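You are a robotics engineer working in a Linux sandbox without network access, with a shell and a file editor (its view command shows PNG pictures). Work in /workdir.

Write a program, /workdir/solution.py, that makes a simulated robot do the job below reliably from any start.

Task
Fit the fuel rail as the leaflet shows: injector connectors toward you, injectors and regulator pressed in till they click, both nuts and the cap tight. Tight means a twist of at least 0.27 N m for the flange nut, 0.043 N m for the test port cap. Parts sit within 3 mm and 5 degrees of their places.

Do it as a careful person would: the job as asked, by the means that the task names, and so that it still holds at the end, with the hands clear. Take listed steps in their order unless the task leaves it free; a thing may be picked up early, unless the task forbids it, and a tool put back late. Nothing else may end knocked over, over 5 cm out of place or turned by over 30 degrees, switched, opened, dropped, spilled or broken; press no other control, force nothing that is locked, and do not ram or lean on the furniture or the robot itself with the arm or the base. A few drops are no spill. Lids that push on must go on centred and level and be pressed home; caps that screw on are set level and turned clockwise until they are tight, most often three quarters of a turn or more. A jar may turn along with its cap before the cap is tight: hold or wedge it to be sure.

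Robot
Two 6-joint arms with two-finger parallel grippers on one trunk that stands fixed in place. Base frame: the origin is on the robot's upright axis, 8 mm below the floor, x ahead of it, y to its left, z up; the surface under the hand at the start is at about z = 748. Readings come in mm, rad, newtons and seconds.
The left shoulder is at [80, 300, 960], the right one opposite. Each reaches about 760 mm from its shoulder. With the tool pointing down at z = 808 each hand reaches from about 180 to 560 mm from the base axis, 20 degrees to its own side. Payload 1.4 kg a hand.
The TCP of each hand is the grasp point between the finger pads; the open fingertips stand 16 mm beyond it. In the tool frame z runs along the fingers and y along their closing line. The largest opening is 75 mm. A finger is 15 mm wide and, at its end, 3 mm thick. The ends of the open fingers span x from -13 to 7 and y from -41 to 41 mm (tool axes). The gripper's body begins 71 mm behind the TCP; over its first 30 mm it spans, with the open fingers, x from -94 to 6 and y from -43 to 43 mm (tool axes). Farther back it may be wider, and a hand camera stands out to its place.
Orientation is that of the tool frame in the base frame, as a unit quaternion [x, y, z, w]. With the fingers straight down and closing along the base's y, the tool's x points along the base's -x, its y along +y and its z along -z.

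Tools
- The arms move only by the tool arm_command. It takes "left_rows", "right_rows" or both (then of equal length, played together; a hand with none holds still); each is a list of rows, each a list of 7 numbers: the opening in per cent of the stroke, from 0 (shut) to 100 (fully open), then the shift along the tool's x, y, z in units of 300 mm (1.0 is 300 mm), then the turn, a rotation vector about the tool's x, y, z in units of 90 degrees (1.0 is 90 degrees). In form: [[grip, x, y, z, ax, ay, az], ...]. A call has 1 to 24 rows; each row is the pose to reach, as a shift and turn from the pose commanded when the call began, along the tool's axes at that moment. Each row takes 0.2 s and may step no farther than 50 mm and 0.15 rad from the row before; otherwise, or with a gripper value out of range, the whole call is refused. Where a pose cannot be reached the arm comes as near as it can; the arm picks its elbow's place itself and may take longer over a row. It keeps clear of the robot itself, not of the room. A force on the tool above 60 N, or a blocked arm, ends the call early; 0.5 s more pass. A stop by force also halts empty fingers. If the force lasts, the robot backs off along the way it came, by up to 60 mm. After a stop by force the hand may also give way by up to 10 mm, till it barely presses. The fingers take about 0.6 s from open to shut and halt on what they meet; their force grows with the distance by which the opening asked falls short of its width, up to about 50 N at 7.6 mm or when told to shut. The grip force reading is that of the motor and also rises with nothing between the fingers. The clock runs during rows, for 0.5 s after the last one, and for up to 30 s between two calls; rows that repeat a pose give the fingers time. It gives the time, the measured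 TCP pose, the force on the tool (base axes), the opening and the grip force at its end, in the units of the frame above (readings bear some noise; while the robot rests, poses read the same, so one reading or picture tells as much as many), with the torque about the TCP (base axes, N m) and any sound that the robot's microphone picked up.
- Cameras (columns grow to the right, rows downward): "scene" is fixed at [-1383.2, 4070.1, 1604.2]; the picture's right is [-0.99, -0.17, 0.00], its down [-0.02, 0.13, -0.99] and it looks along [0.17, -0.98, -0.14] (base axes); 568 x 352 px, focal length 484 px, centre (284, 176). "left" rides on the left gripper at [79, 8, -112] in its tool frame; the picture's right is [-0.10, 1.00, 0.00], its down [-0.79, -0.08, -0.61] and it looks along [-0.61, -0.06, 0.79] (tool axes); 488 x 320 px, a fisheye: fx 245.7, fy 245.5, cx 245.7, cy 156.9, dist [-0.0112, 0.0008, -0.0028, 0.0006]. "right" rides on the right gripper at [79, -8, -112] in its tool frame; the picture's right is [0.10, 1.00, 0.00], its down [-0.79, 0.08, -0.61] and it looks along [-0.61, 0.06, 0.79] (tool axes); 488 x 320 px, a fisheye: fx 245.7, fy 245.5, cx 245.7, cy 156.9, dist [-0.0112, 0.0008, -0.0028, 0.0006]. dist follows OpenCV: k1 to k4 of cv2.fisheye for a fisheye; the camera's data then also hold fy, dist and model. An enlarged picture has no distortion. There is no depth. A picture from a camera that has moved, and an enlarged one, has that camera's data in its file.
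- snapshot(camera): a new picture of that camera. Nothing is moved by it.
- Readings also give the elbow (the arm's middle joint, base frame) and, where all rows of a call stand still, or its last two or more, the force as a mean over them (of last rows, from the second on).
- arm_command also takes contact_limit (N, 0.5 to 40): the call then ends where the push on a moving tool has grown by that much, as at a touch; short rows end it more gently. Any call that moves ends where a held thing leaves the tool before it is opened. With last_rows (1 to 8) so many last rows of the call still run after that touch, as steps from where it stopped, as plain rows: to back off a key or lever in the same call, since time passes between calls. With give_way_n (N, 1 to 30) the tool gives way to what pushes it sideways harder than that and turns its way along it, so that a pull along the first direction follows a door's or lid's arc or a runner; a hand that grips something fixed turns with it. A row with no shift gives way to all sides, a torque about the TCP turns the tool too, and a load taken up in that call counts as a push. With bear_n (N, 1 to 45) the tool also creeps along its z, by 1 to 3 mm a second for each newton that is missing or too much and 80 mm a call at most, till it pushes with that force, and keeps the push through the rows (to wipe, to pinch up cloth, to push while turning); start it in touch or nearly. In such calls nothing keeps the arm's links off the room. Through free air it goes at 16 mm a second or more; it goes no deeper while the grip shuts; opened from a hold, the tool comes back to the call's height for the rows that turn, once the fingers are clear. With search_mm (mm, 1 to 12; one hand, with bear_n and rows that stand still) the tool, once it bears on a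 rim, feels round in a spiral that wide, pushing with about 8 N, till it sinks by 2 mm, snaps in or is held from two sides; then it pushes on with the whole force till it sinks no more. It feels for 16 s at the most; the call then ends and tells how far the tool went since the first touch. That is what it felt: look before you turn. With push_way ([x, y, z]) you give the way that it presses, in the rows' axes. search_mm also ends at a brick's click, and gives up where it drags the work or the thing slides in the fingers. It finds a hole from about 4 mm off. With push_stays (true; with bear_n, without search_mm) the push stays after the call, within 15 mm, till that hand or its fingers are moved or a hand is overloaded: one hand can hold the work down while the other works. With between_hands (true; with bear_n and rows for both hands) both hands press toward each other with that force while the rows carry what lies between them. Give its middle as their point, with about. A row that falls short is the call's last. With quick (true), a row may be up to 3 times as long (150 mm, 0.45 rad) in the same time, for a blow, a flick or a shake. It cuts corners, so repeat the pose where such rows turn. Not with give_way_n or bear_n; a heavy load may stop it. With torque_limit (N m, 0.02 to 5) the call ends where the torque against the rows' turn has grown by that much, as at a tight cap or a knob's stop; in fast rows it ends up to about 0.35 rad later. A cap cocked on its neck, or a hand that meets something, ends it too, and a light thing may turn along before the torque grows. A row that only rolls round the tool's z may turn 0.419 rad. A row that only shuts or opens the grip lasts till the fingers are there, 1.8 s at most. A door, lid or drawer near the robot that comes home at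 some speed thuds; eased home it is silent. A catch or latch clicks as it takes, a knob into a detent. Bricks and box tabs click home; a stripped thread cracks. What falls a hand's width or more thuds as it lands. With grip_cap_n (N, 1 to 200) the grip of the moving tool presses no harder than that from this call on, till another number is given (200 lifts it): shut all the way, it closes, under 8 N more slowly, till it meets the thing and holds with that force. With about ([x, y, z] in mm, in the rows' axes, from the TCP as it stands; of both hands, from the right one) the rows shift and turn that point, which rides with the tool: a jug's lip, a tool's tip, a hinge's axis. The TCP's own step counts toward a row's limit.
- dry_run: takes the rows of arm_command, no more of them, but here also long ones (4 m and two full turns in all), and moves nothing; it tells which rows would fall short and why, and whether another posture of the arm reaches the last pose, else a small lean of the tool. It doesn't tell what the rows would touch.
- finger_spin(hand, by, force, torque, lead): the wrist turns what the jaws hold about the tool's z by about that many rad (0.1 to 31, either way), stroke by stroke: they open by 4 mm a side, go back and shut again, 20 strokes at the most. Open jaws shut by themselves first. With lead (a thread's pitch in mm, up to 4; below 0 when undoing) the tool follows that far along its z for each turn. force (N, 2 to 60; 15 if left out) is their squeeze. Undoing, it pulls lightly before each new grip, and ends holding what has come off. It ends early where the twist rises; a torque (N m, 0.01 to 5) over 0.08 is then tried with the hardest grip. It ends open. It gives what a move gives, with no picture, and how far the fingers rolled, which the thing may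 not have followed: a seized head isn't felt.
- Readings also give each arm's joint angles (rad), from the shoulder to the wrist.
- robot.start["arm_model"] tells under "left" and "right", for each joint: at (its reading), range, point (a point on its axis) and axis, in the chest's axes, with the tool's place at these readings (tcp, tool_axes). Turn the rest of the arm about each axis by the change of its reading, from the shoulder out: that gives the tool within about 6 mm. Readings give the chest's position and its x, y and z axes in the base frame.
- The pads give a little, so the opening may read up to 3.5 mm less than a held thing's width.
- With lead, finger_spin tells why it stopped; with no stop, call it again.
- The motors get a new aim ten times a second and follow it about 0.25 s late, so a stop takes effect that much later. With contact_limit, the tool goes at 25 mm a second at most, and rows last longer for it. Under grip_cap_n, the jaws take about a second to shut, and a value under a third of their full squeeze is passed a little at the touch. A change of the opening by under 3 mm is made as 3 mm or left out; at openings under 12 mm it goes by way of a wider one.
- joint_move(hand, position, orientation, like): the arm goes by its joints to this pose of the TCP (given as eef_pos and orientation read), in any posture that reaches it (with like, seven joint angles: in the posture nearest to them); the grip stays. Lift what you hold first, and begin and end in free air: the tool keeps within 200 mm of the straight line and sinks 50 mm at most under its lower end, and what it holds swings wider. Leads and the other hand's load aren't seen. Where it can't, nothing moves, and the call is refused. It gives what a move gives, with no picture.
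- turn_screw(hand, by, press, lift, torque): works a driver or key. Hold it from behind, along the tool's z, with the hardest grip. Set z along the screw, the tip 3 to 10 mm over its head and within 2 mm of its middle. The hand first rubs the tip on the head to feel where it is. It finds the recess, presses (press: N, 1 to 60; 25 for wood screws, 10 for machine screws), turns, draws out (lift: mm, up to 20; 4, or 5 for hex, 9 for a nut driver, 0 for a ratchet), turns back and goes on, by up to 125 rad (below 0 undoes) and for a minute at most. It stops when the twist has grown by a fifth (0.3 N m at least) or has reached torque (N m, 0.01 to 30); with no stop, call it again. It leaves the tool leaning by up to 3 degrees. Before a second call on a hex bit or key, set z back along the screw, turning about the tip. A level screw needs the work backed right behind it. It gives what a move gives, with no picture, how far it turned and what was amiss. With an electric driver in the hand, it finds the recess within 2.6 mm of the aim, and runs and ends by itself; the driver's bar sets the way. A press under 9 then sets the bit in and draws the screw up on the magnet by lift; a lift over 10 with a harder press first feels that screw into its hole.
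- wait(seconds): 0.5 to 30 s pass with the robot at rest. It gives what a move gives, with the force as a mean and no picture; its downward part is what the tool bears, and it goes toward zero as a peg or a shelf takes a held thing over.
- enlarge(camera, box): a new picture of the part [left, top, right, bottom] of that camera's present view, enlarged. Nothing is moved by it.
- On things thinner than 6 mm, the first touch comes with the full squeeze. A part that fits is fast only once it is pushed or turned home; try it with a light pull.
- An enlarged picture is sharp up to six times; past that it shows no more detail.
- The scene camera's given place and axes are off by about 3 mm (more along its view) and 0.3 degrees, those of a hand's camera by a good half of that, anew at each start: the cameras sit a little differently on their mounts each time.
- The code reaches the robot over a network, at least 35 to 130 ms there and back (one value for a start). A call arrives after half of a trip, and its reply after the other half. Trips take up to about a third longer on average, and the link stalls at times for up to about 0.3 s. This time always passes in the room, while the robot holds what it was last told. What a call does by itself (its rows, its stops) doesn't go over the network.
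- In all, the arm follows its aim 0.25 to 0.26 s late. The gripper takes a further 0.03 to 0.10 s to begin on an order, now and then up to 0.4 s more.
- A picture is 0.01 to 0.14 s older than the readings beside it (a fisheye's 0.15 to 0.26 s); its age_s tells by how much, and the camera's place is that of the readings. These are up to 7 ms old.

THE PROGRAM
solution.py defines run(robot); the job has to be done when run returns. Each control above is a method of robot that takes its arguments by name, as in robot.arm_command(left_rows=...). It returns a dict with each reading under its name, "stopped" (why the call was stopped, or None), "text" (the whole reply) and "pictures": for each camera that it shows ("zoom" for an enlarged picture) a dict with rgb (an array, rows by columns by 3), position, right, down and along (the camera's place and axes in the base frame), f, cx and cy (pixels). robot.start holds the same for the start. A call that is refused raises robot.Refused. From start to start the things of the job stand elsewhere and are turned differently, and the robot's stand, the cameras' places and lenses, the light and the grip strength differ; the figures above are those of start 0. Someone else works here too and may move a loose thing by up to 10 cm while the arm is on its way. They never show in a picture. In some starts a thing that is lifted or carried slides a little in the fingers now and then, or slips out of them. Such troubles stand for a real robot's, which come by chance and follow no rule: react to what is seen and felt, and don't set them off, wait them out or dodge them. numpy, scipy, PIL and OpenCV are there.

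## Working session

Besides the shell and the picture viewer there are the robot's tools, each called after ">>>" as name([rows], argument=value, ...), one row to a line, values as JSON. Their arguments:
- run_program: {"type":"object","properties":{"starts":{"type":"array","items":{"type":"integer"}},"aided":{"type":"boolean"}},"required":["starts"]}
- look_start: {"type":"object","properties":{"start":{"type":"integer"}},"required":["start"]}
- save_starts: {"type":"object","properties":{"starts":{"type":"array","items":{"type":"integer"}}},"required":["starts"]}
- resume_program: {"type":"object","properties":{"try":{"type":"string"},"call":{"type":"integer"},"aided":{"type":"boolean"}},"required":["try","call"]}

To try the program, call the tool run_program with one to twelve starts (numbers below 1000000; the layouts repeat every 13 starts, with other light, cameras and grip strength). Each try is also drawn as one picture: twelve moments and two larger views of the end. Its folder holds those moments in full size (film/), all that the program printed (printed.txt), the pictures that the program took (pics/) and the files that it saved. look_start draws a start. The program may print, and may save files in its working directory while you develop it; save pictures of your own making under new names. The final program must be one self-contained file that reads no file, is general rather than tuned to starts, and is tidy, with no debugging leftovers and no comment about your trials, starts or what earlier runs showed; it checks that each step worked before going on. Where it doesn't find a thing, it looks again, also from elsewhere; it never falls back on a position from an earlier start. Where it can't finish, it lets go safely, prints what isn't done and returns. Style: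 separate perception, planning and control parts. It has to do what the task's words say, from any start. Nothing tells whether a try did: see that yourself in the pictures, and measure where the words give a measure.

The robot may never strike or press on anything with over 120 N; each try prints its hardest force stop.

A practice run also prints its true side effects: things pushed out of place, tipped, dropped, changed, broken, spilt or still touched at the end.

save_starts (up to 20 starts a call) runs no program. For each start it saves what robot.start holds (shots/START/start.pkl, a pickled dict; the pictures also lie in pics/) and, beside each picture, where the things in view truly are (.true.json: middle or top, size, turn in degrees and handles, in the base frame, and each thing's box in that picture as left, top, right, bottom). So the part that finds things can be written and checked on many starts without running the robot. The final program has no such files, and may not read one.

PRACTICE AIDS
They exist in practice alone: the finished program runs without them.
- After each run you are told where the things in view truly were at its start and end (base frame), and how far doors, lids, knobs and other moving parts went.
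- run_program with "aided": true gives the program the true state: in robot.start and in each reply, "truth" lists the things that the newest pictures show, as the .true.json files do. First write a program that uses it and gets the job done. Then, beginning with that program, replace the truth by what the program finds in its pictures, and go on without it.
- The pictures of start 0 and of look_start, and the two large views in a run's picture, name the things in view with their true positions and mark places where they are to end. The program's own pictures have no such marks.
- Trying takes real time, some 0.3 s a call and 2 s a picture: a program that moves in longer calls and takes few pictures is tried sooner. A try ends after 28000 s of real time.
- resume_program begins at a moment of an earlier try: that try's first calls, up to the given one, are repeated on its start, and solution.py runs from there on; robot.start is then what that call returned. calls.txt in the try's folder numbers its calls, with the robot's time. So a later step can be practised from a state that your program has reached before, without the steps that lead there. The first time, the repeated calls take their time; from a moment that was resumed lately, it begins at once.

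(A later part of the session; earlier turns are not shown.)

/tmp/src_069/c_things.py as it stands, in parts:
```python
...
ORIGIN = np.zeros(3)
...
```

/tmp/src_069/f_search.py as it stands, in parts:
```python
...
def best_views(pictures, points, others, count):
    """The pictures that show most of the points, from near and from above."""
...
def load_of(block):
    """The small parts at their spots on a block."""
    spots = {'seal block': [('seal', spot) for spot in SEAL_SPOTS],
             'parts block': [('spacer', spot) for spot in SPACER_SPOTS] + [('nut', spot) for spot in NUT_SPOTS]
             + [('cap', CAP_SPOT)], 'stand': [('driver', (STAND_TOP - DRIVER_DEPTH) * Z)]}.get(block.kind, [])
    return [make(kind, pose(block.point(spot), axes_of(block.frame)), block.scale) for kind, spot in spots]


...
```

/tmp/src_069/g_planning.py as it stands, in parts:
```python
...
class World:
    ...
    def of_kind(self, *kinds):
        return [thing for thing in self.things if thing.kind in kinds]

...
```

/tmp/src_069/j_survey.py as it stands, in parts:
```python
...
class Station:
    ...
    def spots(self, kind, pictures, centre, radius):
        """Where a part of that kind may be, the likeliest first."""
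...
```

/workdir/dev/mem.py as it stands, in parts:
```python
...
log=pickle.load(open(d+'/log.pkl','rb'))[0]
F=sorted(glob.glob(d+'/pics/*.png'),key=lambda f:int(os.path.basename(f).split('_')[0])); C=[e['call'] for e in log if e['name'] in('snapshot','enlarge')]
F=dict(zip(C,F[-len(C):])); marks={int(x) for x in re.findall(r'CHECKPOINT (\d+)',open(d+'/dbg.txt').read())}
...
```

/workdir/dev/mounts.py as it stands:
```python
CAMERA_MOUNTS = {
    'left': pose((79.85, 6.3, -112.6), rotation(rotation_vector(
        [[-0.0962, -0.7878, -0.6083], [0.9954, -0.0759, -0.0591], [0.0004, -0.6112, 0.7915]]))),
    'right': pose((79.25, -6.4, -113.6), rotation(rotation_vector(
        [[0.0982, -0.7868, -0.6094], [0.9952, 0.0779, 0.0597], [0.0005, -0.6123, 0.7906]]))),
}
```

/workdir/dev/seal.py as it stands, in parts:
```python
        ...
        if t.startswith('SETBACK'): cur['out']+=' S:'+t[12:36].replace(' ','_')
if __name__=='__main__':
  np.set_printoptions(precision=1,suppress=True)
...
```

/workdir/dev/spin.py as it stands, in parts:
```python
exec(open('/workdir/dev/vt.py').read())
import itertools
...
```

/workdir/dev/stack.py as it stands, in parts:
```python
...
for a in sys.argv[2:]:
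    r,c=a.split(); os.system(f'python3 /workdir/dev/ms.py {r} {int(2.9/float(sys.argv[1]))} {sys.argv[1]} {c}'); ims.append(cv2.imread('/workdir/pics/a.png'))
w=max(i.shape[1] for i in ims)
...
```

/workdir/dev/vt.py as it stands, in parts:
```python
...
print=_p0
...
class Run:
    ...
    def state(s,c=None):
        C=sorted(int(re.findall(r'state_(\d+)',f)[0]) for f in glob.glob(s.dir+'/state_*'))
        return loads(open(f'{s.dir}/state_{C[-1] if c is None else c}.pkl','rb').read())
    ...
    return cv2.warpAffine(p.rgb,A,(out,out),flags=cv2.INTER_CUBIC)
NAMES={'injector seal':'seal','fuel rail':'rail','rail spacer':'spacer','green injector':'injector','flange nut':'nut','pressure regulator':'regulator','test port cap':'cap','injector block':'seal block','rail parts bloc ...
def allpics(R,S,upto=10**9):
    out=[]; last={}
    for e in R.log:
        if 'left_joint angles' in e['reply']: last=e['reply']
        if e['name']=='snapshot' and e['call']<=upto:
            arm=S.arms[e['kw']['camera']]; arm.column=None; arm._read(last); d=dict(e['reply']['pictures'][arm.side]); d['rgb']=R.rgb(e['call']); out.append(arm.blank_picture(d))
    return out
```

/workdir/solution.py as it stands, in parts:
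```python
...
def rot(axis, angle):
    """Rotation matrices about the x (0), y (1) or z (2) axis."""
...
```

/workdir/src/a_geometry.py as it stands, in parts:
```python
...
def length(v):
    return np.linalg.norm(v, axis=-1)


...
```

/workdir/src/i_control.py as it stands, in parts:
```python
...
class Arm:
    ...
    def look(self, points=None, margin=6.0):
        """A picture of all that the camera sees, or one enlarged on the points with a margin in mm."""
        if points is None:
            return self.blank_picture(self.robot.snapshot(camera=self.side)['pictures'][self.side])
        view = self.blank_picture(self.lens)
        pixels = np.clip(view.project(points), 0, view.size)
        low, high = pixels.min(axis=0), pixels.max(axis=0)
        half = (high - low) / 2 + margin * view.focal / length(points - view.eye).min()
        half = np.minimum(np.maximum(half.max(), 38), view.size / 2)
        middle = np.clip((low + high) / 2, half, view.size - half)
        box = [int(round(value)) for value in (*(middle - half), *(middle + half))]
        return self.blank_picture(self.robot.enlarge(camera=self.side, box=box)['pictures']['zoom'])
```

>>> run_program(starts=[152,153,154,155,156,157,158,159,160,161])

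```text
start 152: the program ran to its end; ended at 2735 s after 1184 calls; force stops 0; side effects: none; picture: runs/070_start152/film.png
truly, at the start (base frame, mm): injector seal middle [334.0, 389.0, 765.0], turned -104.0 degrees; injector seal middle [389.0, 375.0, 765.0], turned -104.0 degrees; injector seal middle [444.0, 362.0, 765.0], turned -104.0 degrees; injector seal middle [498.0, 348.0, 765.0], turned -104.0 degrees; fuel rail middle [358.0, 47.0, 757.0], turned -83.0 degrees; rail spacer middle [445.0, -245.0, 766.0], turned -84.0 degrees; rail spacer middle [501.0, -240.0, 766.0], turned -84.0 degrees; green injector middle [292.0, 458.0, 744.0], turned -170.0 degrees; green injector middle [609.0, 209.0, 744.0], turned -30.0 degrees; green injector middle [481.0, 238.0, 745.0], turned 86.0 degrees; green injector middle [352.0, 501.0, 744.0], turned 122.0 degrees; flange nut middle [451.0, -305.0, 758.0], turned -84.0 degrees; flange nut middle [507.0, -300.0, 758.0], turned -84.0 degrees; pressure regulator middle [578.0, -169.0, 752.0], turned -56.0 degrees; test port cap middle [568.0, -293.0, 761.0], turned -84.0 degrees; nut driver middle [464.0, -421.0, 804.0], turned -109.0 degrees
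truly, at the end (base frame, mm): injector seal middle [470.0, 73.0, 802.0], turned -24.0 degrees; injector seal middle [486.0, -86.0, 802.0], turned -116.0 degrees; injector seal middle [478.0, -7.0, 802.0], turned -113.0 degrees; fuel rail middle [493.0, 45.0, 868.0], turned -85.0 degrees; rail spacer middle [505.0, 116.0, 848.0], turned -68.0 degrees; green injector middle [470.0, -8.0, 825.0], turned -85.0 degrees; green injector middle [478.0, -87.0, 825.0], turned -85.0 degrees; green injector middle [463.0, 72.0, 825.0], turned -85.0 degrees; flange nut middle [521.0, -43.0, 867.0], turned -144.0 degrees; pressure regulator middle [487.0, -108.0, 903.0], turned 32.0 degrees; nut driver middle [464.0, -421.0, 804.0], turned -109.0 degrees; injector block middle [408.0, 336.0, 748.0], turned -104.0 degrees; nut driver stand middle [464.0, -421.0, 751.0], turned -109.0 degrees; rail parts block middle [533.0, -267.0, 748.0], turned -84.0 degrees
The fuel rail is fitted.

start 153: the program ran to its end; ended at 2477 s after 1125 calls; force stops 0; side effects: none; picture: runs/070_start153/film.png
truly, at the start (base frame, mm): injector seal middle [372.0, 353.0, 765.0], turned -92.0 degrees; injector seal middle [436.0, 351.0, 765.0], turned -92.0 degrees; injector seal middle [500.0, 350.0, 765.0], turned -92.0 degrees; injector seal middle [564.0, 348.0, 765.0], turned -92.0 degrees; fuel rail middle [378.0, -21.0, 756.0], turned -89.0 degrees; rail spacer middle [372.0, -288.0, 766.0], turned -85.0 degrees; rail spacer middle [436.0, -282.0, 766.0], turned -85.0 degrees; green injector middle [431.0, 67.0, 748.0], turned -179.0 degrees; green injector middle [649.0, 144.0, 744.0], turned 18.0 degrees; green injector middle [286.0, 255.0, 742.0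], turned 152.0 degrees; green injector middle [446.0, 201.0, 743.0], turned -34.0 degrees; flange nut middle [379.0, -356.0, 757.0], turned -85.0 degrees; flange nut middle [442.0, -350.0, 757.0], turned -85.0 degrees; pressure regulator middle [444.0, -74.0, 759.0], turned 90.0 degrees; test port cap middle [512.0, -344.0, 761.0], turned -85.0 degrees; injector block middle [467.0, 313.0, 745.0], turned -92.0 degrees
truly, at the end (base frame, mm): injector seal middle [505.0, -165.0, 807.0], turned -73.0 degrees; injector seal middle [499.0, 108.0, 807.0], turned -133.0 degrees; injector seal middle [503.0, -74.0, 807.0], turned -73.0 degrees; injector seal middle [501.0, 16.0, 807.0], turned -74.0 degrees; fuel rail middle [524.0, -16.0, 882.0], turned -89.0 degrees; rail spacer middle [549.0, -118.0, 859.0], turned 168.0 degrees; rail spacer middle [545.0, 63.0, 859.0], turned -120.0 degrees; green injector middle [490.0, 107.0, 833.0], turned -88.0 degrees; green injector middle [492.0, 17.0, 833.0], turned -89.0 degrees; green injector middle [497.0, -165.0, 833.0], turned -88.0 degrees; green injector middle [494.0, -74.0, 833.0], turned -88.0 degrees; flange nut middle [549.0, -118.0, 881.0], turned 27.0 degrees; flange nut middle [545.0, 63.0, 881.0], turned -3.0 degrees; pressure regulator middle [505.0, -189.0, 921.0], turned -68.0 degrees; nut driver middle [526.0, -487.0, 809.0], turned -92.0 degrees; rail parts block middle [471.0, -313.0, 746.0], turned -85.0 degrees
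The fuel rail is fitted.

start 154: the program ran to its end; ended at 2648 s after 1180 calls; force stops 0; side effects: none; picture: runs/070_start154/film.png
truly, at the start (base frame, mm): injector seal middle [364.0, 364.0, 773.0], turned -89.0 degrees; injector seal middle [422.0, 365.0, 773.0], turned -89.0 degrees; injector seal middle [480.0, 366.0, 773.0], turned -89.0 degrees; injector seal middle [539.0, 368.0, 773.0], turned -89.0 degrees; fuel rail middle [409.0, 11.0, 764.0], turned -73.0 degrees; rail spacer middle [444.0, -248.0, 774.0], turned -92.0 degrees; rail spacer middle [502.0, -251.0, 774.0], turned -92.0 degrees; green injector middle [475.0, 254.0, 752.0], turned 60.0 degrees; green injector middle [637.0, 370.0, 752.0], turned -137.0 degrees; green injector middle [658.0, 207.0, 760.0], turned 32.0 degrees; flange nut middle [441.0, -310.0, 765.0], turned -92.0 degrees; flange nut middle [499.0, -313.0, 765.0], turned -92.0 degrees; pressure regulator middle [596.0, -147.0, 768.0], turned 142.0 degrees; test port cap middle [562.0, -315.0, 769.0], turned -92.0 degrees; rail parts block middle [530.0, -283.0, 756.0], turned -92.0 degrees; nut driver middle [622.0, -448.0, 813.0], turned -58.0 degrees
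truly, at the end (base frame, mm): injector seal middle [522.0, 137.0, 811.0], turned -24.0 degrees; injector seal middle [538.0, -110.0, 811.0], turned -147.0 degrees; injector seal middle [527.0, 55.0, 811.0], turned -130.0 degrees; injector seal middle [533.0, -28.0, 811.0], turned -146.0 degrees; fuel rail middle [550.0, 25.0, 879.0], turned -86.0 degrees; rail spacer middle [565.0, 98.0, 858.0], turned -42.0 degrees; rail spacer middle [576.0, -66.0, 858.0], turned -69.0 degrees; green injector middle [514.0, 136.0, 835.0], turned -86.0 degrees; green injector middle [519.0, 54.0, 835.0], turned -87.0 degrees; green injector middle [530.0, -111.0, 835.0], turned -85.0 degrees; green injector middle [525.0, -28.0, 835.0], turned -86.0 degrees; flange nut middle [565.0, 98.0, 878.0], turned 179.0 degrees; flange nut middle [576.0, -66.0, 878.0], turned -177.0 degrees; pressure regulator middle [540.0, -132.0, 915.0], turned -41.0 degrees; injector block middle [452.0, 332.0, 755.0], turned -89.0 degrees; nut driver middle [622.0, -448.0, 813.0], turned -58.0 degrees
The fuel rail is fitted.

start 155: the program ran to its end; ended at 3235 s after 1302 calls; force stops 0; side effects: none; picture: runs/070_start155/film.png
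truly, at the start (base frame, mm): injector seal middle [374.0, 297.0, 768.0], turned -85.0 degrees; injector seal middle [436.0, 303.0, 768.0], turned -85.0 degrees; injector seal middle [499.0, 309.0, 768.0], turned -85.0 degrees; injector seal middle [561.0, 314.0, 768.0], turned -85.0 degrees; fuel rail middle [405.0, -17.0, 759.0], turned -85.0 degrees; rail spacer middle [424.0, -285.0, 769.0], turned -85.0 degrees; rail spacer middle [487.0, -279.0, 769.0], turned -85.0 degrees; green injector middle [321.0, 28.0, 745.0], turned 157.0 degrees; green injector middle [623.0, 376.0, 745.0], turned -114.0 degrees; green injector middle [504.0, 370.0, 745.0], turned -92.0 degrees; green injector middle [420.0, 401.0, 745.0], turned -25.0 degrees; flange nut middle [430.0, -352.0, 760.0], turned -85.0 degrees; flange nut middle [493.0, -346.0, 760.0], turned -85.0 degrees; pressure regulator middle [599.0, -193.0, 762.0], turned -109.0 degrees; test port cap middle [561.0, -340.0, 764.0], turned -85.0 degrees; nut driver middle [520.0, -462.0, 811.0], turned -105.0 degrees
truly, at the end (base frame, mm): injector seal middle [519.0, 117.0, 809.0], turned 95.0 degrees; injector seal middle [543.0, -149.0, 809.0], turned -53.0 degrees; injector seal middle [535.0, -61.0, 809.0], turned -40.0 degrees; injector seal middle [527.0, 27.0, 809.0], turned -175.0 degrees; fuel rail middle [552.0, -4.0, 883.0], turned -85.0 degrees; green injector middle [510.0, 116.0, 834.0], turned -85.0 degrees; green injector middle [518.0, 27.0, 834.0], turned -85.0 degrees; green injector middle [526.0, -62.0, 834.0], turned -85.0 degrees; green injector middle [534.0, -150.0, 834.0], turned -85.0 degrees; flange nut middle [470.0, -308.0, 760.0], turned -85.0 degrees; flange nut middle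 [582.0, -101.0, 882.0], turned -166.0 degrees; pressure regulator middle [599.0, -193.0, 762.0], turned -109.0 degrees; test port cap middle [561.0, -340.0, 764.0], turned -85.0 degrees; nut driver middle [520.0, -462.0, 811.0], turned -105.0 degrees; nut driver stand middle [520.0, -462.0, 752.0], turned -105.0 degrees; injector block middle [471.0, 269.0, 749.0], turned -85.0 degrees
Not fitted: 1 nut, 1 cap, 1 regulator

start 156: the program ran to its end; ended at 4311 s after 1729 calls; force stops 0; side effects: none; picture: runs/070_start156/film.png
truly, at the start (base frame, mm): injector seal middle [384.0, 270.0, 783.0], turned -88.0 degrees; injector seal middle [448.0, 273.0, 783.0], turned -88.0 degrees; injector seal middle [512.0, 275.0, 783.0], turned -88.0 degrees; injector seal middle [576.0, 277.0, 783.0], turned -88.0 degrees; fuel rail middle [411.0, -49.0, 773.0], turned -85.0 degrees; rail spacer middle [414.0, -302.0, 783.0], turned -87.0 degrees; rail spacer middle [478.0, -300.0, 783.0], turned -87.0 degrees; green injector middle [506.0, 383.0, 759.0], turned 45.0 degrees; green injector middle [663.0, 381.0, 759.0], turned 112.0 degrees; green injector middle [683.0, 212.0, 759.0], turned -63.0 degrees; flange nut middle [417.0, -371.0, 774.0], turned -87.0 degrees; flange nut middle [481.0, -368.0, 774.0], turned -87.0 degrees; pressure regulator middle [384.0, -466.0, 768.0], turned 94.0 degrees; test port cap middle [550.0, -365.0, 778.0], turned -87.0 degrees; injector block middle [482.0, 236.0, 763.0], turned -88.0 degrees; rail parts block middle [511.0, -332.0, 763.0], turned -87.0 degrees
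truly, at the end (base frame, mm): injector seal middle [530.0, -188.0, 824.0], turned -162.0 degrees; injector seal middle [520.0, 84.0, 824.0], turned 167.0 degrees; injector seal middle [527.0, -97.0, 824.0], turned -88.0 degrees; injector seal middle [524.0, -7.0, 824.0], turned -102.0 degrees; fuel rail middle [547.0, -40.0, 900.0], turned -88.0 degrees; rail spacer middle [573.0, -141.0, 876.0], turned -119.0 degrees; rail spacer middle [566.0, 40.0, 876.0], turned -88.0 degrees; green injector middle [511.0, 84.0, 850.0], turned -88.0 degrees; green injector middle [518.0, -98.0, 850.0], turned -87.0 degrees; green injector middle [514.0, -7.0, 850.0], turned -88.0 degrees; green injector middle [521.0, -189.0, 850.0], turned -88.0 degrees; flange nut middle [573.0, -141.0, 899.0], turned 151.0 degrees; flange nut middle [566.0, 40.0, 899.0], turned 161.0 degrees; pressure regulator middle [531.0, -213.0, 939.0], turned 160.0 degrees; test port cap middle [520.0, 107.0, 923.0], turned 132.0 degrees; nut driver middle [552.0, -497.0, 826.0], turned -63.0 degrees
The fuel rail is fitted.

start 157: the program ran to its end; ended at 2866 s after 1243 calls; force stops 0; side effects: none; picture: runs/070_start157/film.png
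truly, at the start (base frame, mm): injector seal middle [285.0, 106.0, 771.0], turned -85.0 degrees; injector seal middle [347.0, 111.0, 771.0], turned -85.0 degrees; injector seal middle [408.0, 117.0, 771.0], turned -85.0 degrees; injector seal middle [469.0, 122.0, 771.0], turned -85.0 degrees; fuel rail middle [313.0, -208.0, 762.0], turned -79.0 degrees; rail spacer middle [261.0, -496.0, 772.0], turned -88.0 degrees; rail spacer middle [322.0, -494.0, 772.0], turned -88.0 degrees; green injector middle [448.0, -65.0, 757.0], turned 136.0 degrees; green injector middle [250.0, 161.0, 749.0], turned -59.0 degrees; green injector middle [554.0, -199.0, 754.0], turned 13.0 degrees; green injector middle [526.0, 128.0, 749.0], turned 171.0 degrees; flange nut middle [263.0, -562.0, 763.0], turned -88.0 degrees; flange nut middle [325.0, -560.0, 763.0], turned -88.0 degrees; pressure regulator middle [555.0, -415.0, 757.0], turned -76.0 degrees; test port cap middle [391.0, -557.0, 767.0], turned -88.0 degrees; injector block middle [380.0, 78.0, 752.0], turned -85.0 degrees
truly, at the end (base frame, mm): injector seal middle [414.0, -296.0, 811.0], turned 163.0 degrees; injector seal middle [412.0, -383.0, 811.0], turned 42.0 degrees; injector seal middle [418.0, -209.0, 811.0], turned -137.0 degrees; injector seal middle [422.0, -123.0, 811.0], turned 8.0 degrees; fuel rail middle [438.0, -242.0, 883.0], turned -92.0 degrees; rail spacer middle [456.0, -342.0, 861.0], turned -47.0 degrees; rail spacer middle [463.0, -167.0, 861.0], turned 25.0 degrees; green injector middle [410.0, -209.0, 836.0], turned -92.0 degrees; green injector middle [406.0, -296.0, 836.0], turned -92.0 degrees; green injector middle [403.0, -383.0, 836.0], turned -92.0 degrees; green injector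 middle [413.0, -122.0, 836.0], turned -93.0 degrees; flange nut middle [456.0, -342.0, 882.0], turned 142.0 degrees; flange nut middle [463.0, -167.0, 882.0], turned 170.0 degrees; pressure regulator middle [410.0, -406.0, 921.0], turned -168.0 degrees; test port cap middle [422.0, -99.0, 906.0], turned -36.0 degrees; rail parts block middle [354.0, -526.0, 753.0], turned -88.0 degrees
The fuel rail is fitted.

start 158: the program ran to its end; ended at 2686 s after 1171 calls; force stops 0; side effects: none; picture: runs/070_start158/film.png
truly, at the start (base frame, mm): injector seal middle [534.0, 359.0, 763.0], turned -77.0 degrees; injector seal middle [589.0, 372.0, 763.0], turned -77.0 degrees; injector seal middle [643.0, 384.0, 763.0], turned -77.0 degrees; injector seal middle [698.0, 396.0, 763.0], turned -77.0 degrees; fuel rail middle [373.0, 100.0, 755.0], turned -91.0 degrees; rail spacer middle [360.0, -251.0, 764.0], turned -93.0 degrees; rail spacer middle [416.0, -254.0, 764.0], turned -93.0 degrees; green injector middle [462.0, 377.0, 743.0], turned 167.0 degrees; green injector middle [578.0, 92.0, 775.0], turned 177.0 degrees; green injector middle [643.0, -38.0, 743.0], turned 168.0 degrees; flange nut middle [357.0, -311.0, 756.0], turned -93.0 degrees; flange nut middle [413.0, -314.0, 756.0], turned -93.0 degrees; pressure regulator middle [495.0, -159.0, 758.0], turned 164.0 degrees; test port cap middle [473.0, -317.0, 760.0], turned -93.0 degrees; rail parts block middle [442.0, -286.0, 747.0], turned -93.0 degrees; nut driver middle [417.0, -436.0, 802.0], turned -93.0 degrees
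truly, at the end (base frame, mm): injector seal middle [501.0, -111.0, 800.0], turned -140.0 degrees; injector seal middle [521.0, 126.0, 800.0], turned -66.0 degrees; injector seal middle [514.0, 46.0, 800.0], turned -64.0 degrees; injector seal middle [508.0, -32.0, 800.0], turned -95.0 degrees; fuel rail middle [531.0, 15.0, 866.0], turned -95.0 degrees; rail spacer middle [544.0, -75.0, 846.0], turned -110.0 degrees; rail spacer middle [557.0, 83.0, 846.0], turned -58.0 degrees; green injector middle [493.0, -111.0, 823.0], turned -94.0 degrees; green injector middle [506.0, 48.0, 823.0], turned -95.0 degrees; green injector middle [500.0, -32.0, 823.0], turned -94.0 degrees; green injector middle [513.0, 127.0, 823.0], turned -94.0 degrees; flange nut middle [543.0, -75.0, 865.0], turned 76.0 degrees; flange nut middle [557.0, 83.0, 865.0], turned 135.0 degrees; pressure regulator middle [499.0, -133.0, 900.0], turned -96.0 degrees; test port cap middle [522.0, 146.0, 887.0], turned -136.0 degrees; nut driver middle [417.0, -436.0, 802.0], turned -93.0 degrees
The fuel rail is fitted.

start 159: the program ran to its end; ended at 2881 s after 1262 calls; force stops 0; side effects: none; picture: runs/070_start159/film.png
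truly, at the start (base frame, mm): injector seal middle [431.0, 234.0, 763.0], turned -67.0 degrees; injector seal middle [486.0, 257.0, 763.0], turned -67.0 degrees; injector seal middle [541.0, 281.0, 763.0], turned -67.0 degrees; injector seal middle [596.0, 304.0, 763.0], turned -67.0 degrees; fuel rail middle [395.0, -80.0, 754.0], turned -95.0 degrees; rail spacer middle [345.0, -320.0, 764.0], turned -91.0 degrees; rail spacer middle [404.0, -322.0, 764.0], turned -91.0 degrees; green injector middle [570.0, 87.0, 750.0], turned -110.0 degrees; green injector middle [666.0, 280.0, 741.0], turned -153.0 degrees; green injector middle [286.0, 255.0, 741.0], turned -178.0 degrees; green injector middle [514.0, 333.0, 741.0], turned -11.0 degrees; flange nut middle [343.0, -384.0, 755.0], turned -91.0 degrees; flange nut middle [403.0, -385.0, 755.0], turned -91.0 degrees; pressure regulator middle [469.0, -327.0, 767.0], turned -91.0 degrees; test port cap middle [468.0, -387.0, 759.0], turned -91.0 degrees; rail parts block middle [433.0, -354.0, 745.0], turned -91.0 degrees
truly, at the end (base frame, mm): injector seal middle [492.0, -210.0, 802.0], turned -146.0 degrees; injector seal middle [491.0, -126.0, 802.0], turned -162.0 degrees; injector seal middle [489.0, 44.0, 802.0], turned -78.0 degrees; injector seal middle [489.0, -41.0, 802.0], turned -135.0 degrees; fuel rail middle [510.0, -72.0, 872.0], turned -89.0 degrees; rail spacer middle [534.0, -167.0, 851.0], turned -60.0 degrees; rail spacer middle [531.0, 1.0, 851.0], turned -54.0 degrees; green injector middle [483.0, -126.0, 826.0], turned -89.0 degrees; green injector middle [482.0, -41.0, 826.0], turned -90.0 degrees; green injector middle [484.0, -210.0, 826.0], turned -89.0 degrees; green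 injector middle [480.0, 44.0, 826.0], turned -89.0 degrees; flange nut middle [533.0, -167.0, 871.0], turned 157.0 degrees; flange nut middle [531.0, 2.0, 871.0], turned 173.0 degrees; pressure regulator middle [492.0, -233.0, 909.0], turned -74.0 degrees; test port cap middle [488.0, 66.0, 894.0], turned 141.0 degrees; nut driver middle [465.0, -521.0, 804.0], turned -88.0 degrees
The fuel rail is fitted.

start 160: the program ran to its end; ended at 3805 s after 1482 calls; force stops 0; side effects: none; picture: runs/070_start160/film.png
truly, at the start (base frame, mm): injector seal middle [388.0, 308.0, 780.0], turned -90.0 degrees; injector seal middle [452.0, 308.0, 780.0], turned -90.0 degrees; injector seal middle [516.0, 309.0, 780.0], turned -90.0 degrees; injector seal middle [581.0, 309.0, 780.0], turned -90.0 degrees; fuel rail middle [409.0, -25.0, 770.0], turned -91.0 degrees; rail spacer middle [393.0, -276.0, 780.0], turned -90.0 degrees; rail spacer middle [457.0, -275.0, 780.0], turned -90.0 degrees; green injector middle [317.0, 206.0, 756.0], turned 159.0 degrees; green injector middle [487.0, 402.0, 756.0], turned -42.0 degrees; flange nut middle [394.0, -344.0, 771.0], turned -90.0 degrees; flange nut middle [458.0, -343.0, 771.0], turned -90.0 degrees; pressure regulator middle [580.0, -206.0, 774.0], turned -41.0 degrees; test port cap middle [527.0, -343.0, 775.0], turned -90.0 degrees; rail parts block middle [489.0, -309.0, 760.0], turned -90.0 degrees; nut driver middle [462.0, -475.0, 823.0], turned -104.0 degrees; nut driver stand middle [462.0, -475.0, 764.0], turned -104.0 degrees
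truly, at the end (base frame, mm): injector seal middle [522.0, -155.0, 821.0], turned -134.0 degrees; injector seal middle [519.0, 118.0, 821.0], turned 151.0 degrees; injector seal middle [521.0, -64.0, 821.0], turned -134.0 degrees; injector seal middle [519.0, 26.0, 821.0], turned -134.0 degrees; fuel rail middle [542.0, -8.0, 897.0], turned -90.0 degrees; rail spacer middle [565.0, -110.0, 874.0], turned -104.0 degrees; rail spacer middle [564.0, 73.0, 874.0], turned -90.0 degrees; green injector middle [512.0, -155.0, 847.0], turned -89.0 degrees; green injector middle [511.0, 27.0, 847.0], turned -90.0 degrees; green injector middle [511.0, -64.0, 847.0], turned -89.0 degrees; green injector middle [510.0, 118.0, 847.0], turned -89.0 degrees; flange nut middle [565.0, -109.0, 896.0], turned -133.0 degrees; flange nut middle [564.0, 73.0, 896.0], turned -86.0 degrees; pressure regulator middle [521.0, -180.0, 936.0], turned -153.0 degrees; test port cap middle [519.0, 141.0, 920.0], turned 50.0 degrees; nut driver middle [462.0, -475.0, 823.0], turned -104.0 degrees
The fuel rail is fitted.

start 161: the program ran to its end; ended at 3470 s after 1442 calls; force stops 0; side effects: none; picture: runs/070_start161/film.png
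truly, at the start (base frame, mm): injector seal middle [417.0, 251.0, 761.0], turned -79.0 degrees; injector seal middle [472.0, 262.0, 761.0], turned -79.0 degrees; injector seal middle [527.0, 272.0, 761.0], turned -79.0 degrees; injector seal middle [582.0, 283.0, 761.0], turned -79.0 degrees; fuel rail middle [459.0, -45.0, 753.0], turned 91.0 degrees; rail spacer middle [502.0, -301.0, 762.0], turned -92.0 degrees; rail spacer middle [558.0, -304.0, 762.0], turned -92.0 degrees; green injector middle [373.0, -52.0, 741.0], turned -58.0 degrees; green injector middle [695.0, 285.0, 741.0], turned 2.0 degrees; green injector middle [443.0, 349.0, 741.0], turned -42.0 degrees; flange nut middle [499.0, -361.0, 754.0], turned -92.0 degrees; flange nut middle [555.0, -363.0, 754.0], turned -92.0 degrees; pressure regulator middle [617.0, -253.0, 748.0], turned -103.0 degrees; test port cap middle [616.0, -366.0, 758.0], turned -92.0 degrees; nut driver middle [513.0, -484.0, 800.0], turned -79.0 degrees; nut driver stand middle [513.0, -484.0, 747.0], turned -79.0 degrees
truly, at the end (base frame, mm): injector seal middle [570.0, -154.0, 798.0], turned -163.0 degrees; injector seal middle [560.0, 83.0, 798.0], turned -147.0 degrees; injector seal middle [566.0, -75.0, 798.0], turned -148.0 degrees; injector seal middle [562.0, 4.0, 798.0], turned -149.0 degrees; fuel rail middle [584.0, -25.0, 864.0], turned -88.0 degrees; rail spacer middle [607.0, -114.0, 843.0], turned -43.0 degrees; rail spacer middle [601.0, 45.0, 843.0], turned -44.0 degrees; green injector middle [552.0, 83.0, 821.0], turned -88.0 degrees; green injector middle [555.0, 4.0, 821.0], turned -89.0 degrees; green injector middle [558.0, -76.0, 821.0], turned -87.0 degrees; green injector middle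 [561.0, -155.0, 821.0], turned -87.0 degrees; flange nut middle [607.0, -113.0, 863.0], turned 31.0 degrees; flange nut middle [600.0, 45.0, 863.0], turned 14.0 degrees; pressure regulator middle [571.0, -176.0, 898.0], turned 35.0 degrees; test port cap middle [559.0, 104.0, 884.0], turned 50.0 degrees; nut driver middle [513.0, -485.0, 800.0], turned -79.0 degrees
The fuel rail is fitted.
```

```bash
cd /workdir; cp /tmp/final_070.py dev/; ls runs/070_start155 runs/070_start155/film; awk '$1>1000{printf "%s", substr($4,1,1); if($1%50==0) printf " %d\n",$1}' runs/070_start155/calls.txt; echo; ls runs/070_start155/pics | grep png | sort -n | tail -4
```

```text
runs/070_start155:
calls.txt
film
film.png
pics
printed.txt
solution.py

runs/070_start155/film:
00_0s.png
01_62s.png
02_158s.png
03_268s.png
04_443s.png
05_860s.png
06_1058s.png
07_1453s.png
08_1794s.png
09_2207s.png
10_3017s.png
11_3235s.png
asasaasasasaasaaasasaaasaaasaasaaasaaasaasaasaaasa 1050
asaaasasaaasasaasaasaasasaasasaaasaaasasasasasasas 1100
aaasaasaasasasaasasaasaaasaaaasasaaasasaaasaasaaas 1150
aaasaasaasasaasaaasasasaasaaasaaaasasaaasasaasaasa 1200
aasaaasaaeaaeaeaaeaaaeaaaeaeasaasaasaasaasaaasaasa 1250
asaaasaaaasaasaasasaasaasaaasaasaasaasaasaasaaeaae 1300
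aa
1364_right.png
1367_right.png
1370_zoom.png
1373_zoom.png
```

View /workdir/runs/070_start155/film.png

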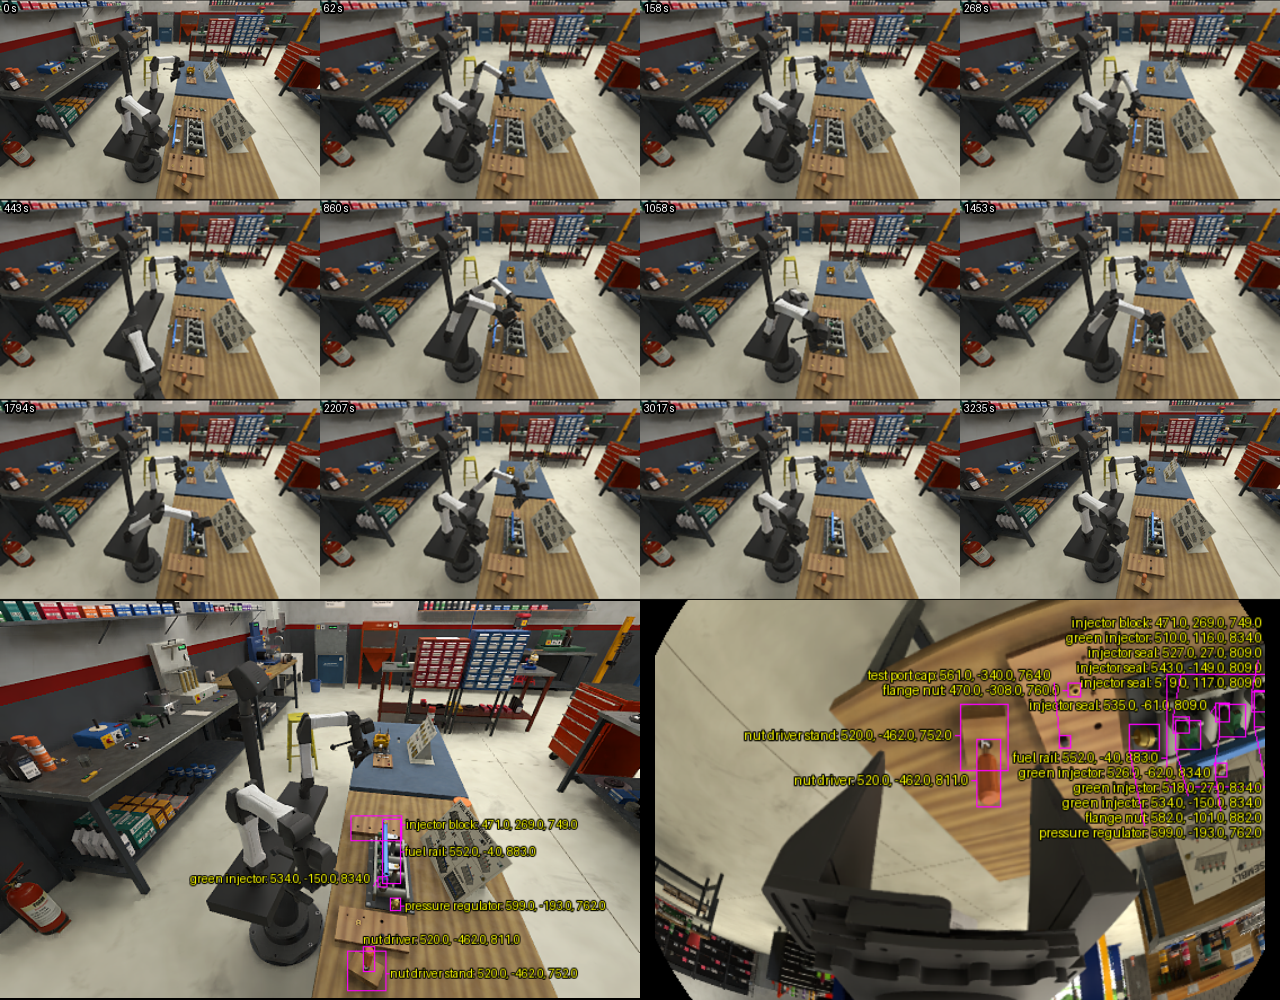

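```bash
cd /workdir && awk '$1>850 && $1<=1000{printf "%s", substr($4,1,1); if($1%50==0) printf " %d\n",$1}' runs/070_start155/calls.txt; awk '$4=="snapshot" && $1>200{printf "%d ", $1}' runs/070_start155/calls.txt | cut -c1-200; cat > dev/fp.py <<'EOF'
"""fp.py RUN_START cols scale from to [kind] : pictures of a final-build run"""
import sys,glob,os,cv2,numpy as np,json
def pics(run):
    d='/workdir/runs/'+run; F=sorted(glob.glob(d+'/pics/*.png'),key=lambda f:int(os.path.basename(f).split('_')[0]))
    C=[(int(l.split()[0]),l.split()[3]) for l in open(d+'/calls.txt') if l.split()[3:4] in(['snapshot'],['enlarge'])]
    return [(c,k,f) for (c,k),f in zip(C,F[-len(C):])]
def sheet(items,cols,size):
    ims=[]
    for lab,f in items:
        im=cv2.imread(f)[::-1,::-1]; s=size/max(im.shape[:2]); im=cv2.resize(im,None,fx=s,fy=s,interpolation=cv2.INTER_AREA)
        o=np.zeros((size+1,size+1,3),np.uint8); o[:im.shape[0],:im.shape[1]]=im; cv2.putText(o,str(lab),(3,14),0,.5,(0,255,255),1); ims.append(o)
    ims+=[0*ims[0]]*(-len(ims)%cols)
    cv2.imwrite('/workdir/pics/a.png',np.vstack([np.hstack(ims[i:i+cols]) for i in range(0,len(ims),cols)]))
if __name__=='__main__':
    a=sys.argv; sheet([(c,f) for c,k,f in pics(a[1]) if int(a[4])<=c<=int(a[5]) and (len(a)<7 or k[0]==a[6])],int(a[2]),int(a[3]))
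EOF
```

```text
eeaaaaaaaaaeeaaaaaaaaaaaaeeaaaaaaaaaaaeeaeaeaeaeas 900
asaeaeaeaeaeaaeaaeaeaeaeaeasaasaaeaeaaeaeasaasasae 950
aeaasasasasasaaasaaasaasaasasaaasaasaasaasaasaasas 1000
202 204 900 902 928 931 943 946 948 955 957 959 961 963 967 971 974 977 979 983 986 989 992 995 998 1000 1002 1004 1007 1009 1011 1014 1018 1020 1024 1028 1031 1035 1039 1042 1045 1049 1052 1056 1058 
```

```bash
cd /workdir; python3 dev/fp.py 070_start155 8 140 892 1302 e
```

```text
(no output)
```

View /workdir/pics/a.png

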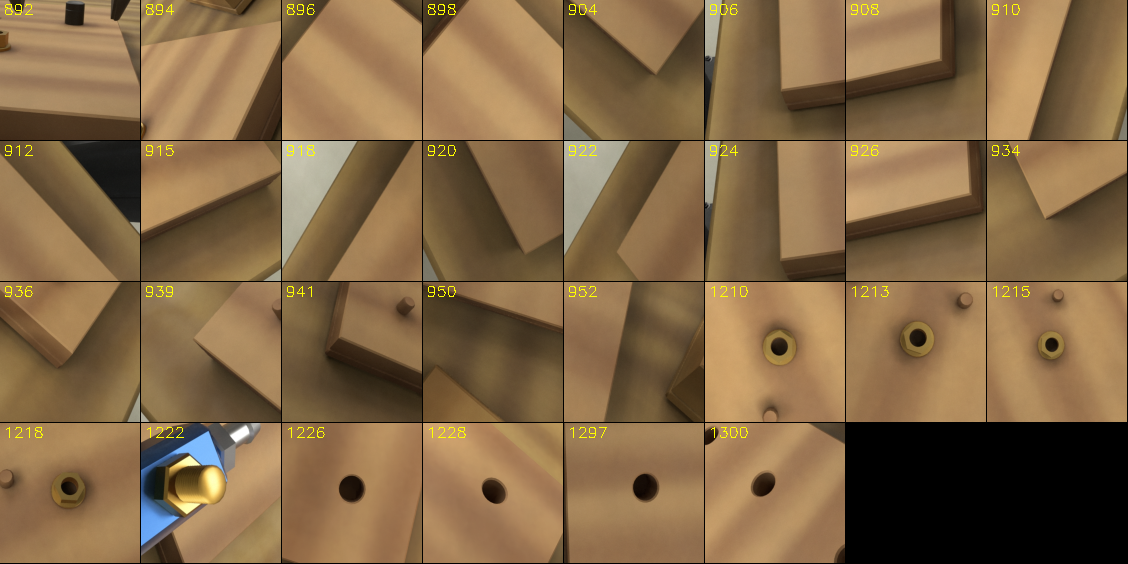

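```bash
cd /workdir && sed -n 1,88p src/d_vision.py | grep -v "^$"; sed -n 254,270p src/d_vision.py; grep -h -E "inspect (nut|cap|spacer|seal)" runs/05[5-9]_*/dbg.txt runs/06[0-6]_*/dbg.txt | sed -E 's/.*inspect ([a-z]+) .*merit ([0-9]\.[0-9]).*/\1 \2/' | sort | uniq -c | awk '{printf "%s:%s×%s ", $2,$3,$1}'
```

```text
# =============================================================================
# Perception
# =============================================================================
def edge_directions(image):
    """The sharp edges of an image, as the first two harmonics of their direction."""
    dx, dy = (cv2.Sobel(image, cv2.CV_32F, *order) / 8 for order in ((1, 0), (0, 1)))
    tensor = dot(dx, dx) - dot(dy, dy) + 2j * dot(dx, dy)
    slope = np.sqrt(np.abs(tensor)).astype(np.float32)
    crest = np.maximum(slope - cv2.GaussianBlur(slope, (0, 0), 2), 0)
    strength = crest ** 2 / (crest ** 2 + 0.012 ** 2)
    phase = tensor / (np.abs(tensor) + 1e-12)
    return np.dstack([part(phase ** k) * strength for k in (1, 2) for part in (np.real, np.imag)]).astype(np.float32)
def spread_edges(field, blur):
    field = cv2.GaussianBlur(field, (0, 0), blur) * (0.5 + blur)
    return field / np.maximum(1, length(field) / 1.4)[..., None]
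def edge_pattern(run):
    """Weights for edge_directions that pick out edges which run this way."""
    phase = -np.exp(2j * heading(run))
    return np.stack([0.6 * phase.real, 0.6 * phase.imag, 0.4 * (phase ** 2).real, 0.4 * (phase ** 2).imag], axis=-1)
class Picture:
    """One picture with its lens, and the pose at which its camera is believed to be."""
    def __init__(self, data, camera, hand):
        self.rgb = data['rgb']
        self.focal = np.array([data['f'], data.get('fy', data['f'])])
        self.centre = np.array([data['cx'], data['cy']]) - 0.5
        self.bend = np.array(data['dist']) if 'dist' in data else None
        self.size = np.array(self.rgb.shape[1::-1])
        self.camera = camera
        self.hand = hand
    @property
    def eye(self):
        return place_of(self.camera)
    def repose(self, camera):
        """Moves the picture, and the hand in it, to a better known pose."""
        if self.hand:
            self.hand = self.hand.at(camera @ inverse(self.camera) @ self.hand.frame)
        self.camera = camera
    def _bent(self, angle):
        return angle * np.polyval([*self.bend[::-1], 1], angle ** 2)
    def project(self, points):
        local = (np.asarray(points, float) - self.eye) @ axes_of(self.camera)
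        if self.bend is None:
            return self.centre + self.focal * local[..., :2] / np.maximum(local[..., 2:], 1e-3)
        out = np.maximum(length(local[..., :2]), 1e-9)
        angle = np.minimum(np.arctan2(out, local[..., 2]), 1.6)
        return self.centre + self.focal * local[..., :2] * (self._bent(angle) / out)[..., None]
    def rays(self, pixels):
        flat = (np.asarray(pixels, float) - self.centre) / self.focal
        if self.bend is not None:
            bent = np.maximum(length(flat), 1e-9)
            angle = bent
            for _ in range(3):
                angle = angle + bent - self._bent(angle)
            flat = flat * (np.tan(np.minimum(angle, 1.5)) / bent)[..., None]
        local = np.concatenate([flat, np.ones(flat.shape[:-1] + (1,))], axis=-1)
        return unit(local) @ axes_of(self.camera).T
    def inside(self, pixels, border=2):
        within = np.all((pixels >= border) & (pixels <= self.size - 1 - border), axis=-1)
        if self.bend is not None:
            within &= length((pixels - self.centre) / self.focal) < 1.02
        return within
    @lru_cache(maxsize=12)
    def smooth(self, blur):
        """The picture blurred, on a scale on which steps count alike in light and shade."""
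        return np.log(cv2.GaussianBlur(self.rgb.astype(np.float32), (0, 0), blur) + 25)
    @lru_cache(maxsize=5)
    def edge_field(self, blur):
        return spread_edges(edge_directions(self.smooth(0.7)) * self.unhidden[..., None], blur)
    @lru_cache(maxsize=12)
                continue
            points, tangents, probes, valid = thing.shape.edge_points(sample.local(picture.eye))
            chosen = np.flatnonzero(valid)[::max(1, len(points) // (3 * samples))]
            sight = sample.point(probes[chosen]) - picture.eye
            chosen = chosen[sample.first_hit(picture.eye, unit(sight)) > length(sight) - 0.8]
            points, tangents = sample.point(points[chosen]), tangents[chosen] @ axes_of(sample.frame).T
            run = picture.project(points + 0.1 * tangents) - picture.project(points)
            shares = length(run) / length(run).sum()
            pattern = edge_pattern(run) * shares[:, None]
            per_mm = picture.focal[0] / length(sample.middle - picture.eye)
            field = picture.edge_field(float(np.clip(np.round(blur * per_mm), 1, 12)))
            pixels = picture.project(points + (places[rows] - sample.place)[:, None])
            shown = picture.shows(pixels)
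            total[rows] += np.einsum('npk,pk,np->n', picture.sample(field, pixels), pattern, shown)
            weight[rows] += shown @ shares
    return total / (weight + 0.3)

cap:0.0×14 cap:0.1×1 cap:0.2×1 cap:0.3×4 cap:0.4×5 cap:0.5×15 cap:0.6×16 cap:0.7×2 cap:0.8×1 cap:0.9×1 nut:0.0×12 nut:0.1×5 nut:0.2×3 nut:0.3×4 nut:0.4×10 nut:0.5×25 nut:0.6×13 nut:0.7×4 nut:0.8×14 nut:0.9×3 seal:0.0×123 seal:0.1×2 seal:0.2×9 seal:0.3×12 seal:0.4×17 seal:0.5×29 seal:0.6×12 seal:0.7×10 seal:0.8×22 
```

```bash
cd /workdir && cat > /tmp/mk.py <<'EOF'
exec(open('/workdir/dev/vt.py').read())
import pickle
runs=sorted(glob.glob('runs/06[1246]_*'))[int(sys.argv[1])::2]
for d in runs:
    R=Run(d[5:]+'/'); c=min(int(re.findall(r'state_(\d+)',f)[0]) for f in glob.glob(d+'/state_*')); S=R.state(c); w=S.world
    for a in S.arms.values(): a.model.local=ORIGIN
    P=allpics(R,S,c); out={}
    for b in w.of_kind('seal block','parts block'):
        V=best_views(P,np.array([t.middle+10*Z for t in load_of(b)]),[w.manifold],4)
        out[b.kind]=[P.index(p) for p in V]
    pickle.dump((c,out),open(f'/tmp/views_{d[5:]}.pkl','wb'))
EOF
(python3 /tmp/mk.py 0 & python3 /tmp/mk.py 1; wait); cat > dev/spot.py <<'EOF'
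"""spot.py half kinds [views] : is a struck-off small part among the first spots in survey pictures?"""
exec(open('/workdir/dev/vt.py').read())
def dbg(*a): pass
res={}
for f in sorted(glob.glob('/tmp/views_*.pkl'))[int(sys.argv[1])::2]:
    c,V=pickle.load(open(f,'rb')); R=Run(f[11:-4]+'/'); S=R.state(c); w=S.world
    for a in S.arms.values(): a.model.local=ORIGIN
    P=allpics(R,S,c); rng=np.random.default_rng(c)
    for kind in sys.argv[2].split(','):
        parts=w.of_kind(kind); part=parts[rng.integers(len(parts))]; w.things.remove(part)
        pics=[P[i] for i in V['seal block' if kind=='seal' else 'parts block']][:int(sys.argv[3])]
        sp=S.spots(kind,pics,part.middle+rot(2,rng.uniform(0,7))@[60,0,0],140)
        d=[length((s-part.middle)[:2]) for s in sp]; r=next((str(k) for k,x in enumerate(d) if x<10),'-')
        res.setdefault(kind,[]).append(r); w.things.append(part)
print({k:''.join(v) for k,v in res.items()},'%.0fs'%time.process_time())
EOF
(python3 dev/spot.py 0 nut,cap,spacer,seal 3 & python3 dev/spot.py 1 nut,cap,spacer,seal 3; wait)
```

```text
{'nut': '000000000000000000', 'cap': '000000000000001000', 'spacer': '0010001000000000-0', 'seal': '000000000000000000'} 337s
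{'nut': '000000001000000000', 'cap': '000000000000001000', 'spacer': '110000011100110000', 'seal': '000001000100000001'} 352s
```

```bash
cd /workdir && cmp solution.py dev/final_070.py && echo same && wc -l solution.py && ls && ls runs 2>/dev/null | tail -15; cat dev/fp.py
```

```text
same
3800 solution.py
dev
pics
runs
shots
solution.py
src
start0
066_start150
066_start151
067_start146
068_start146
069_start146
070_start152
070_start153
070_start154
070_start155
070_start156
070_start157
070_start158
070_start159
070_start160
070_start161
"""fp.py RUN_START cols scale from to [kind] : pictures of a final-build run"""
import sys,glob,os,cv2,numpy as np,json
def pics(run):
    d='/workdir/runs/'+run; F=sorted(glob.glob(d+'/pics/*.png'),key=lambda f:int(os.path.basename(f).split('_')[0]))
    C=[(int(l.split()[0]),l.split()[3]) for l in open(d+'/calls.txt') if l.split()[3:4] in(['snapshot'],['enlarge'])]
    return [(c,k,f) for (c,k),f in zip(C,F[-len(C):])]
def sheet(items,cols,size):
    ims=[]
    for lab,f in items:
        im=cv2.imread(f)[::-1,::-1]; s=size/max(im.shape[:2]); im=cv2.resize(im,None,fx=s,fy=s,interpolation=cv2.INTER_AREA)
        o=np.zeros((size+1,size+1,3),np.uint8); o[:im.shape[0],:im.shape[1]]=im; cv2.putText(o,str(lab),(3,14),0,.5,(0,255,255),1); ims.append(o)
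    ims+=[0*ims[0]]*(-len(ims)%cols)
    cv2.imwrite('/workdir/pics/a.png',np.vstack([np.hstack(ims[i:i+cols]) for i in range(0,len(ims),cols)]))
if __name__=='__main__':
    a=sys.argv; sheet([(c,f) for c,k,f in pics(a[1]) if int(a[4])<=c<=int(a[5]) and (len(a)<7 or k[0]==a[6])],int(a[2]),int(a[3]))
```

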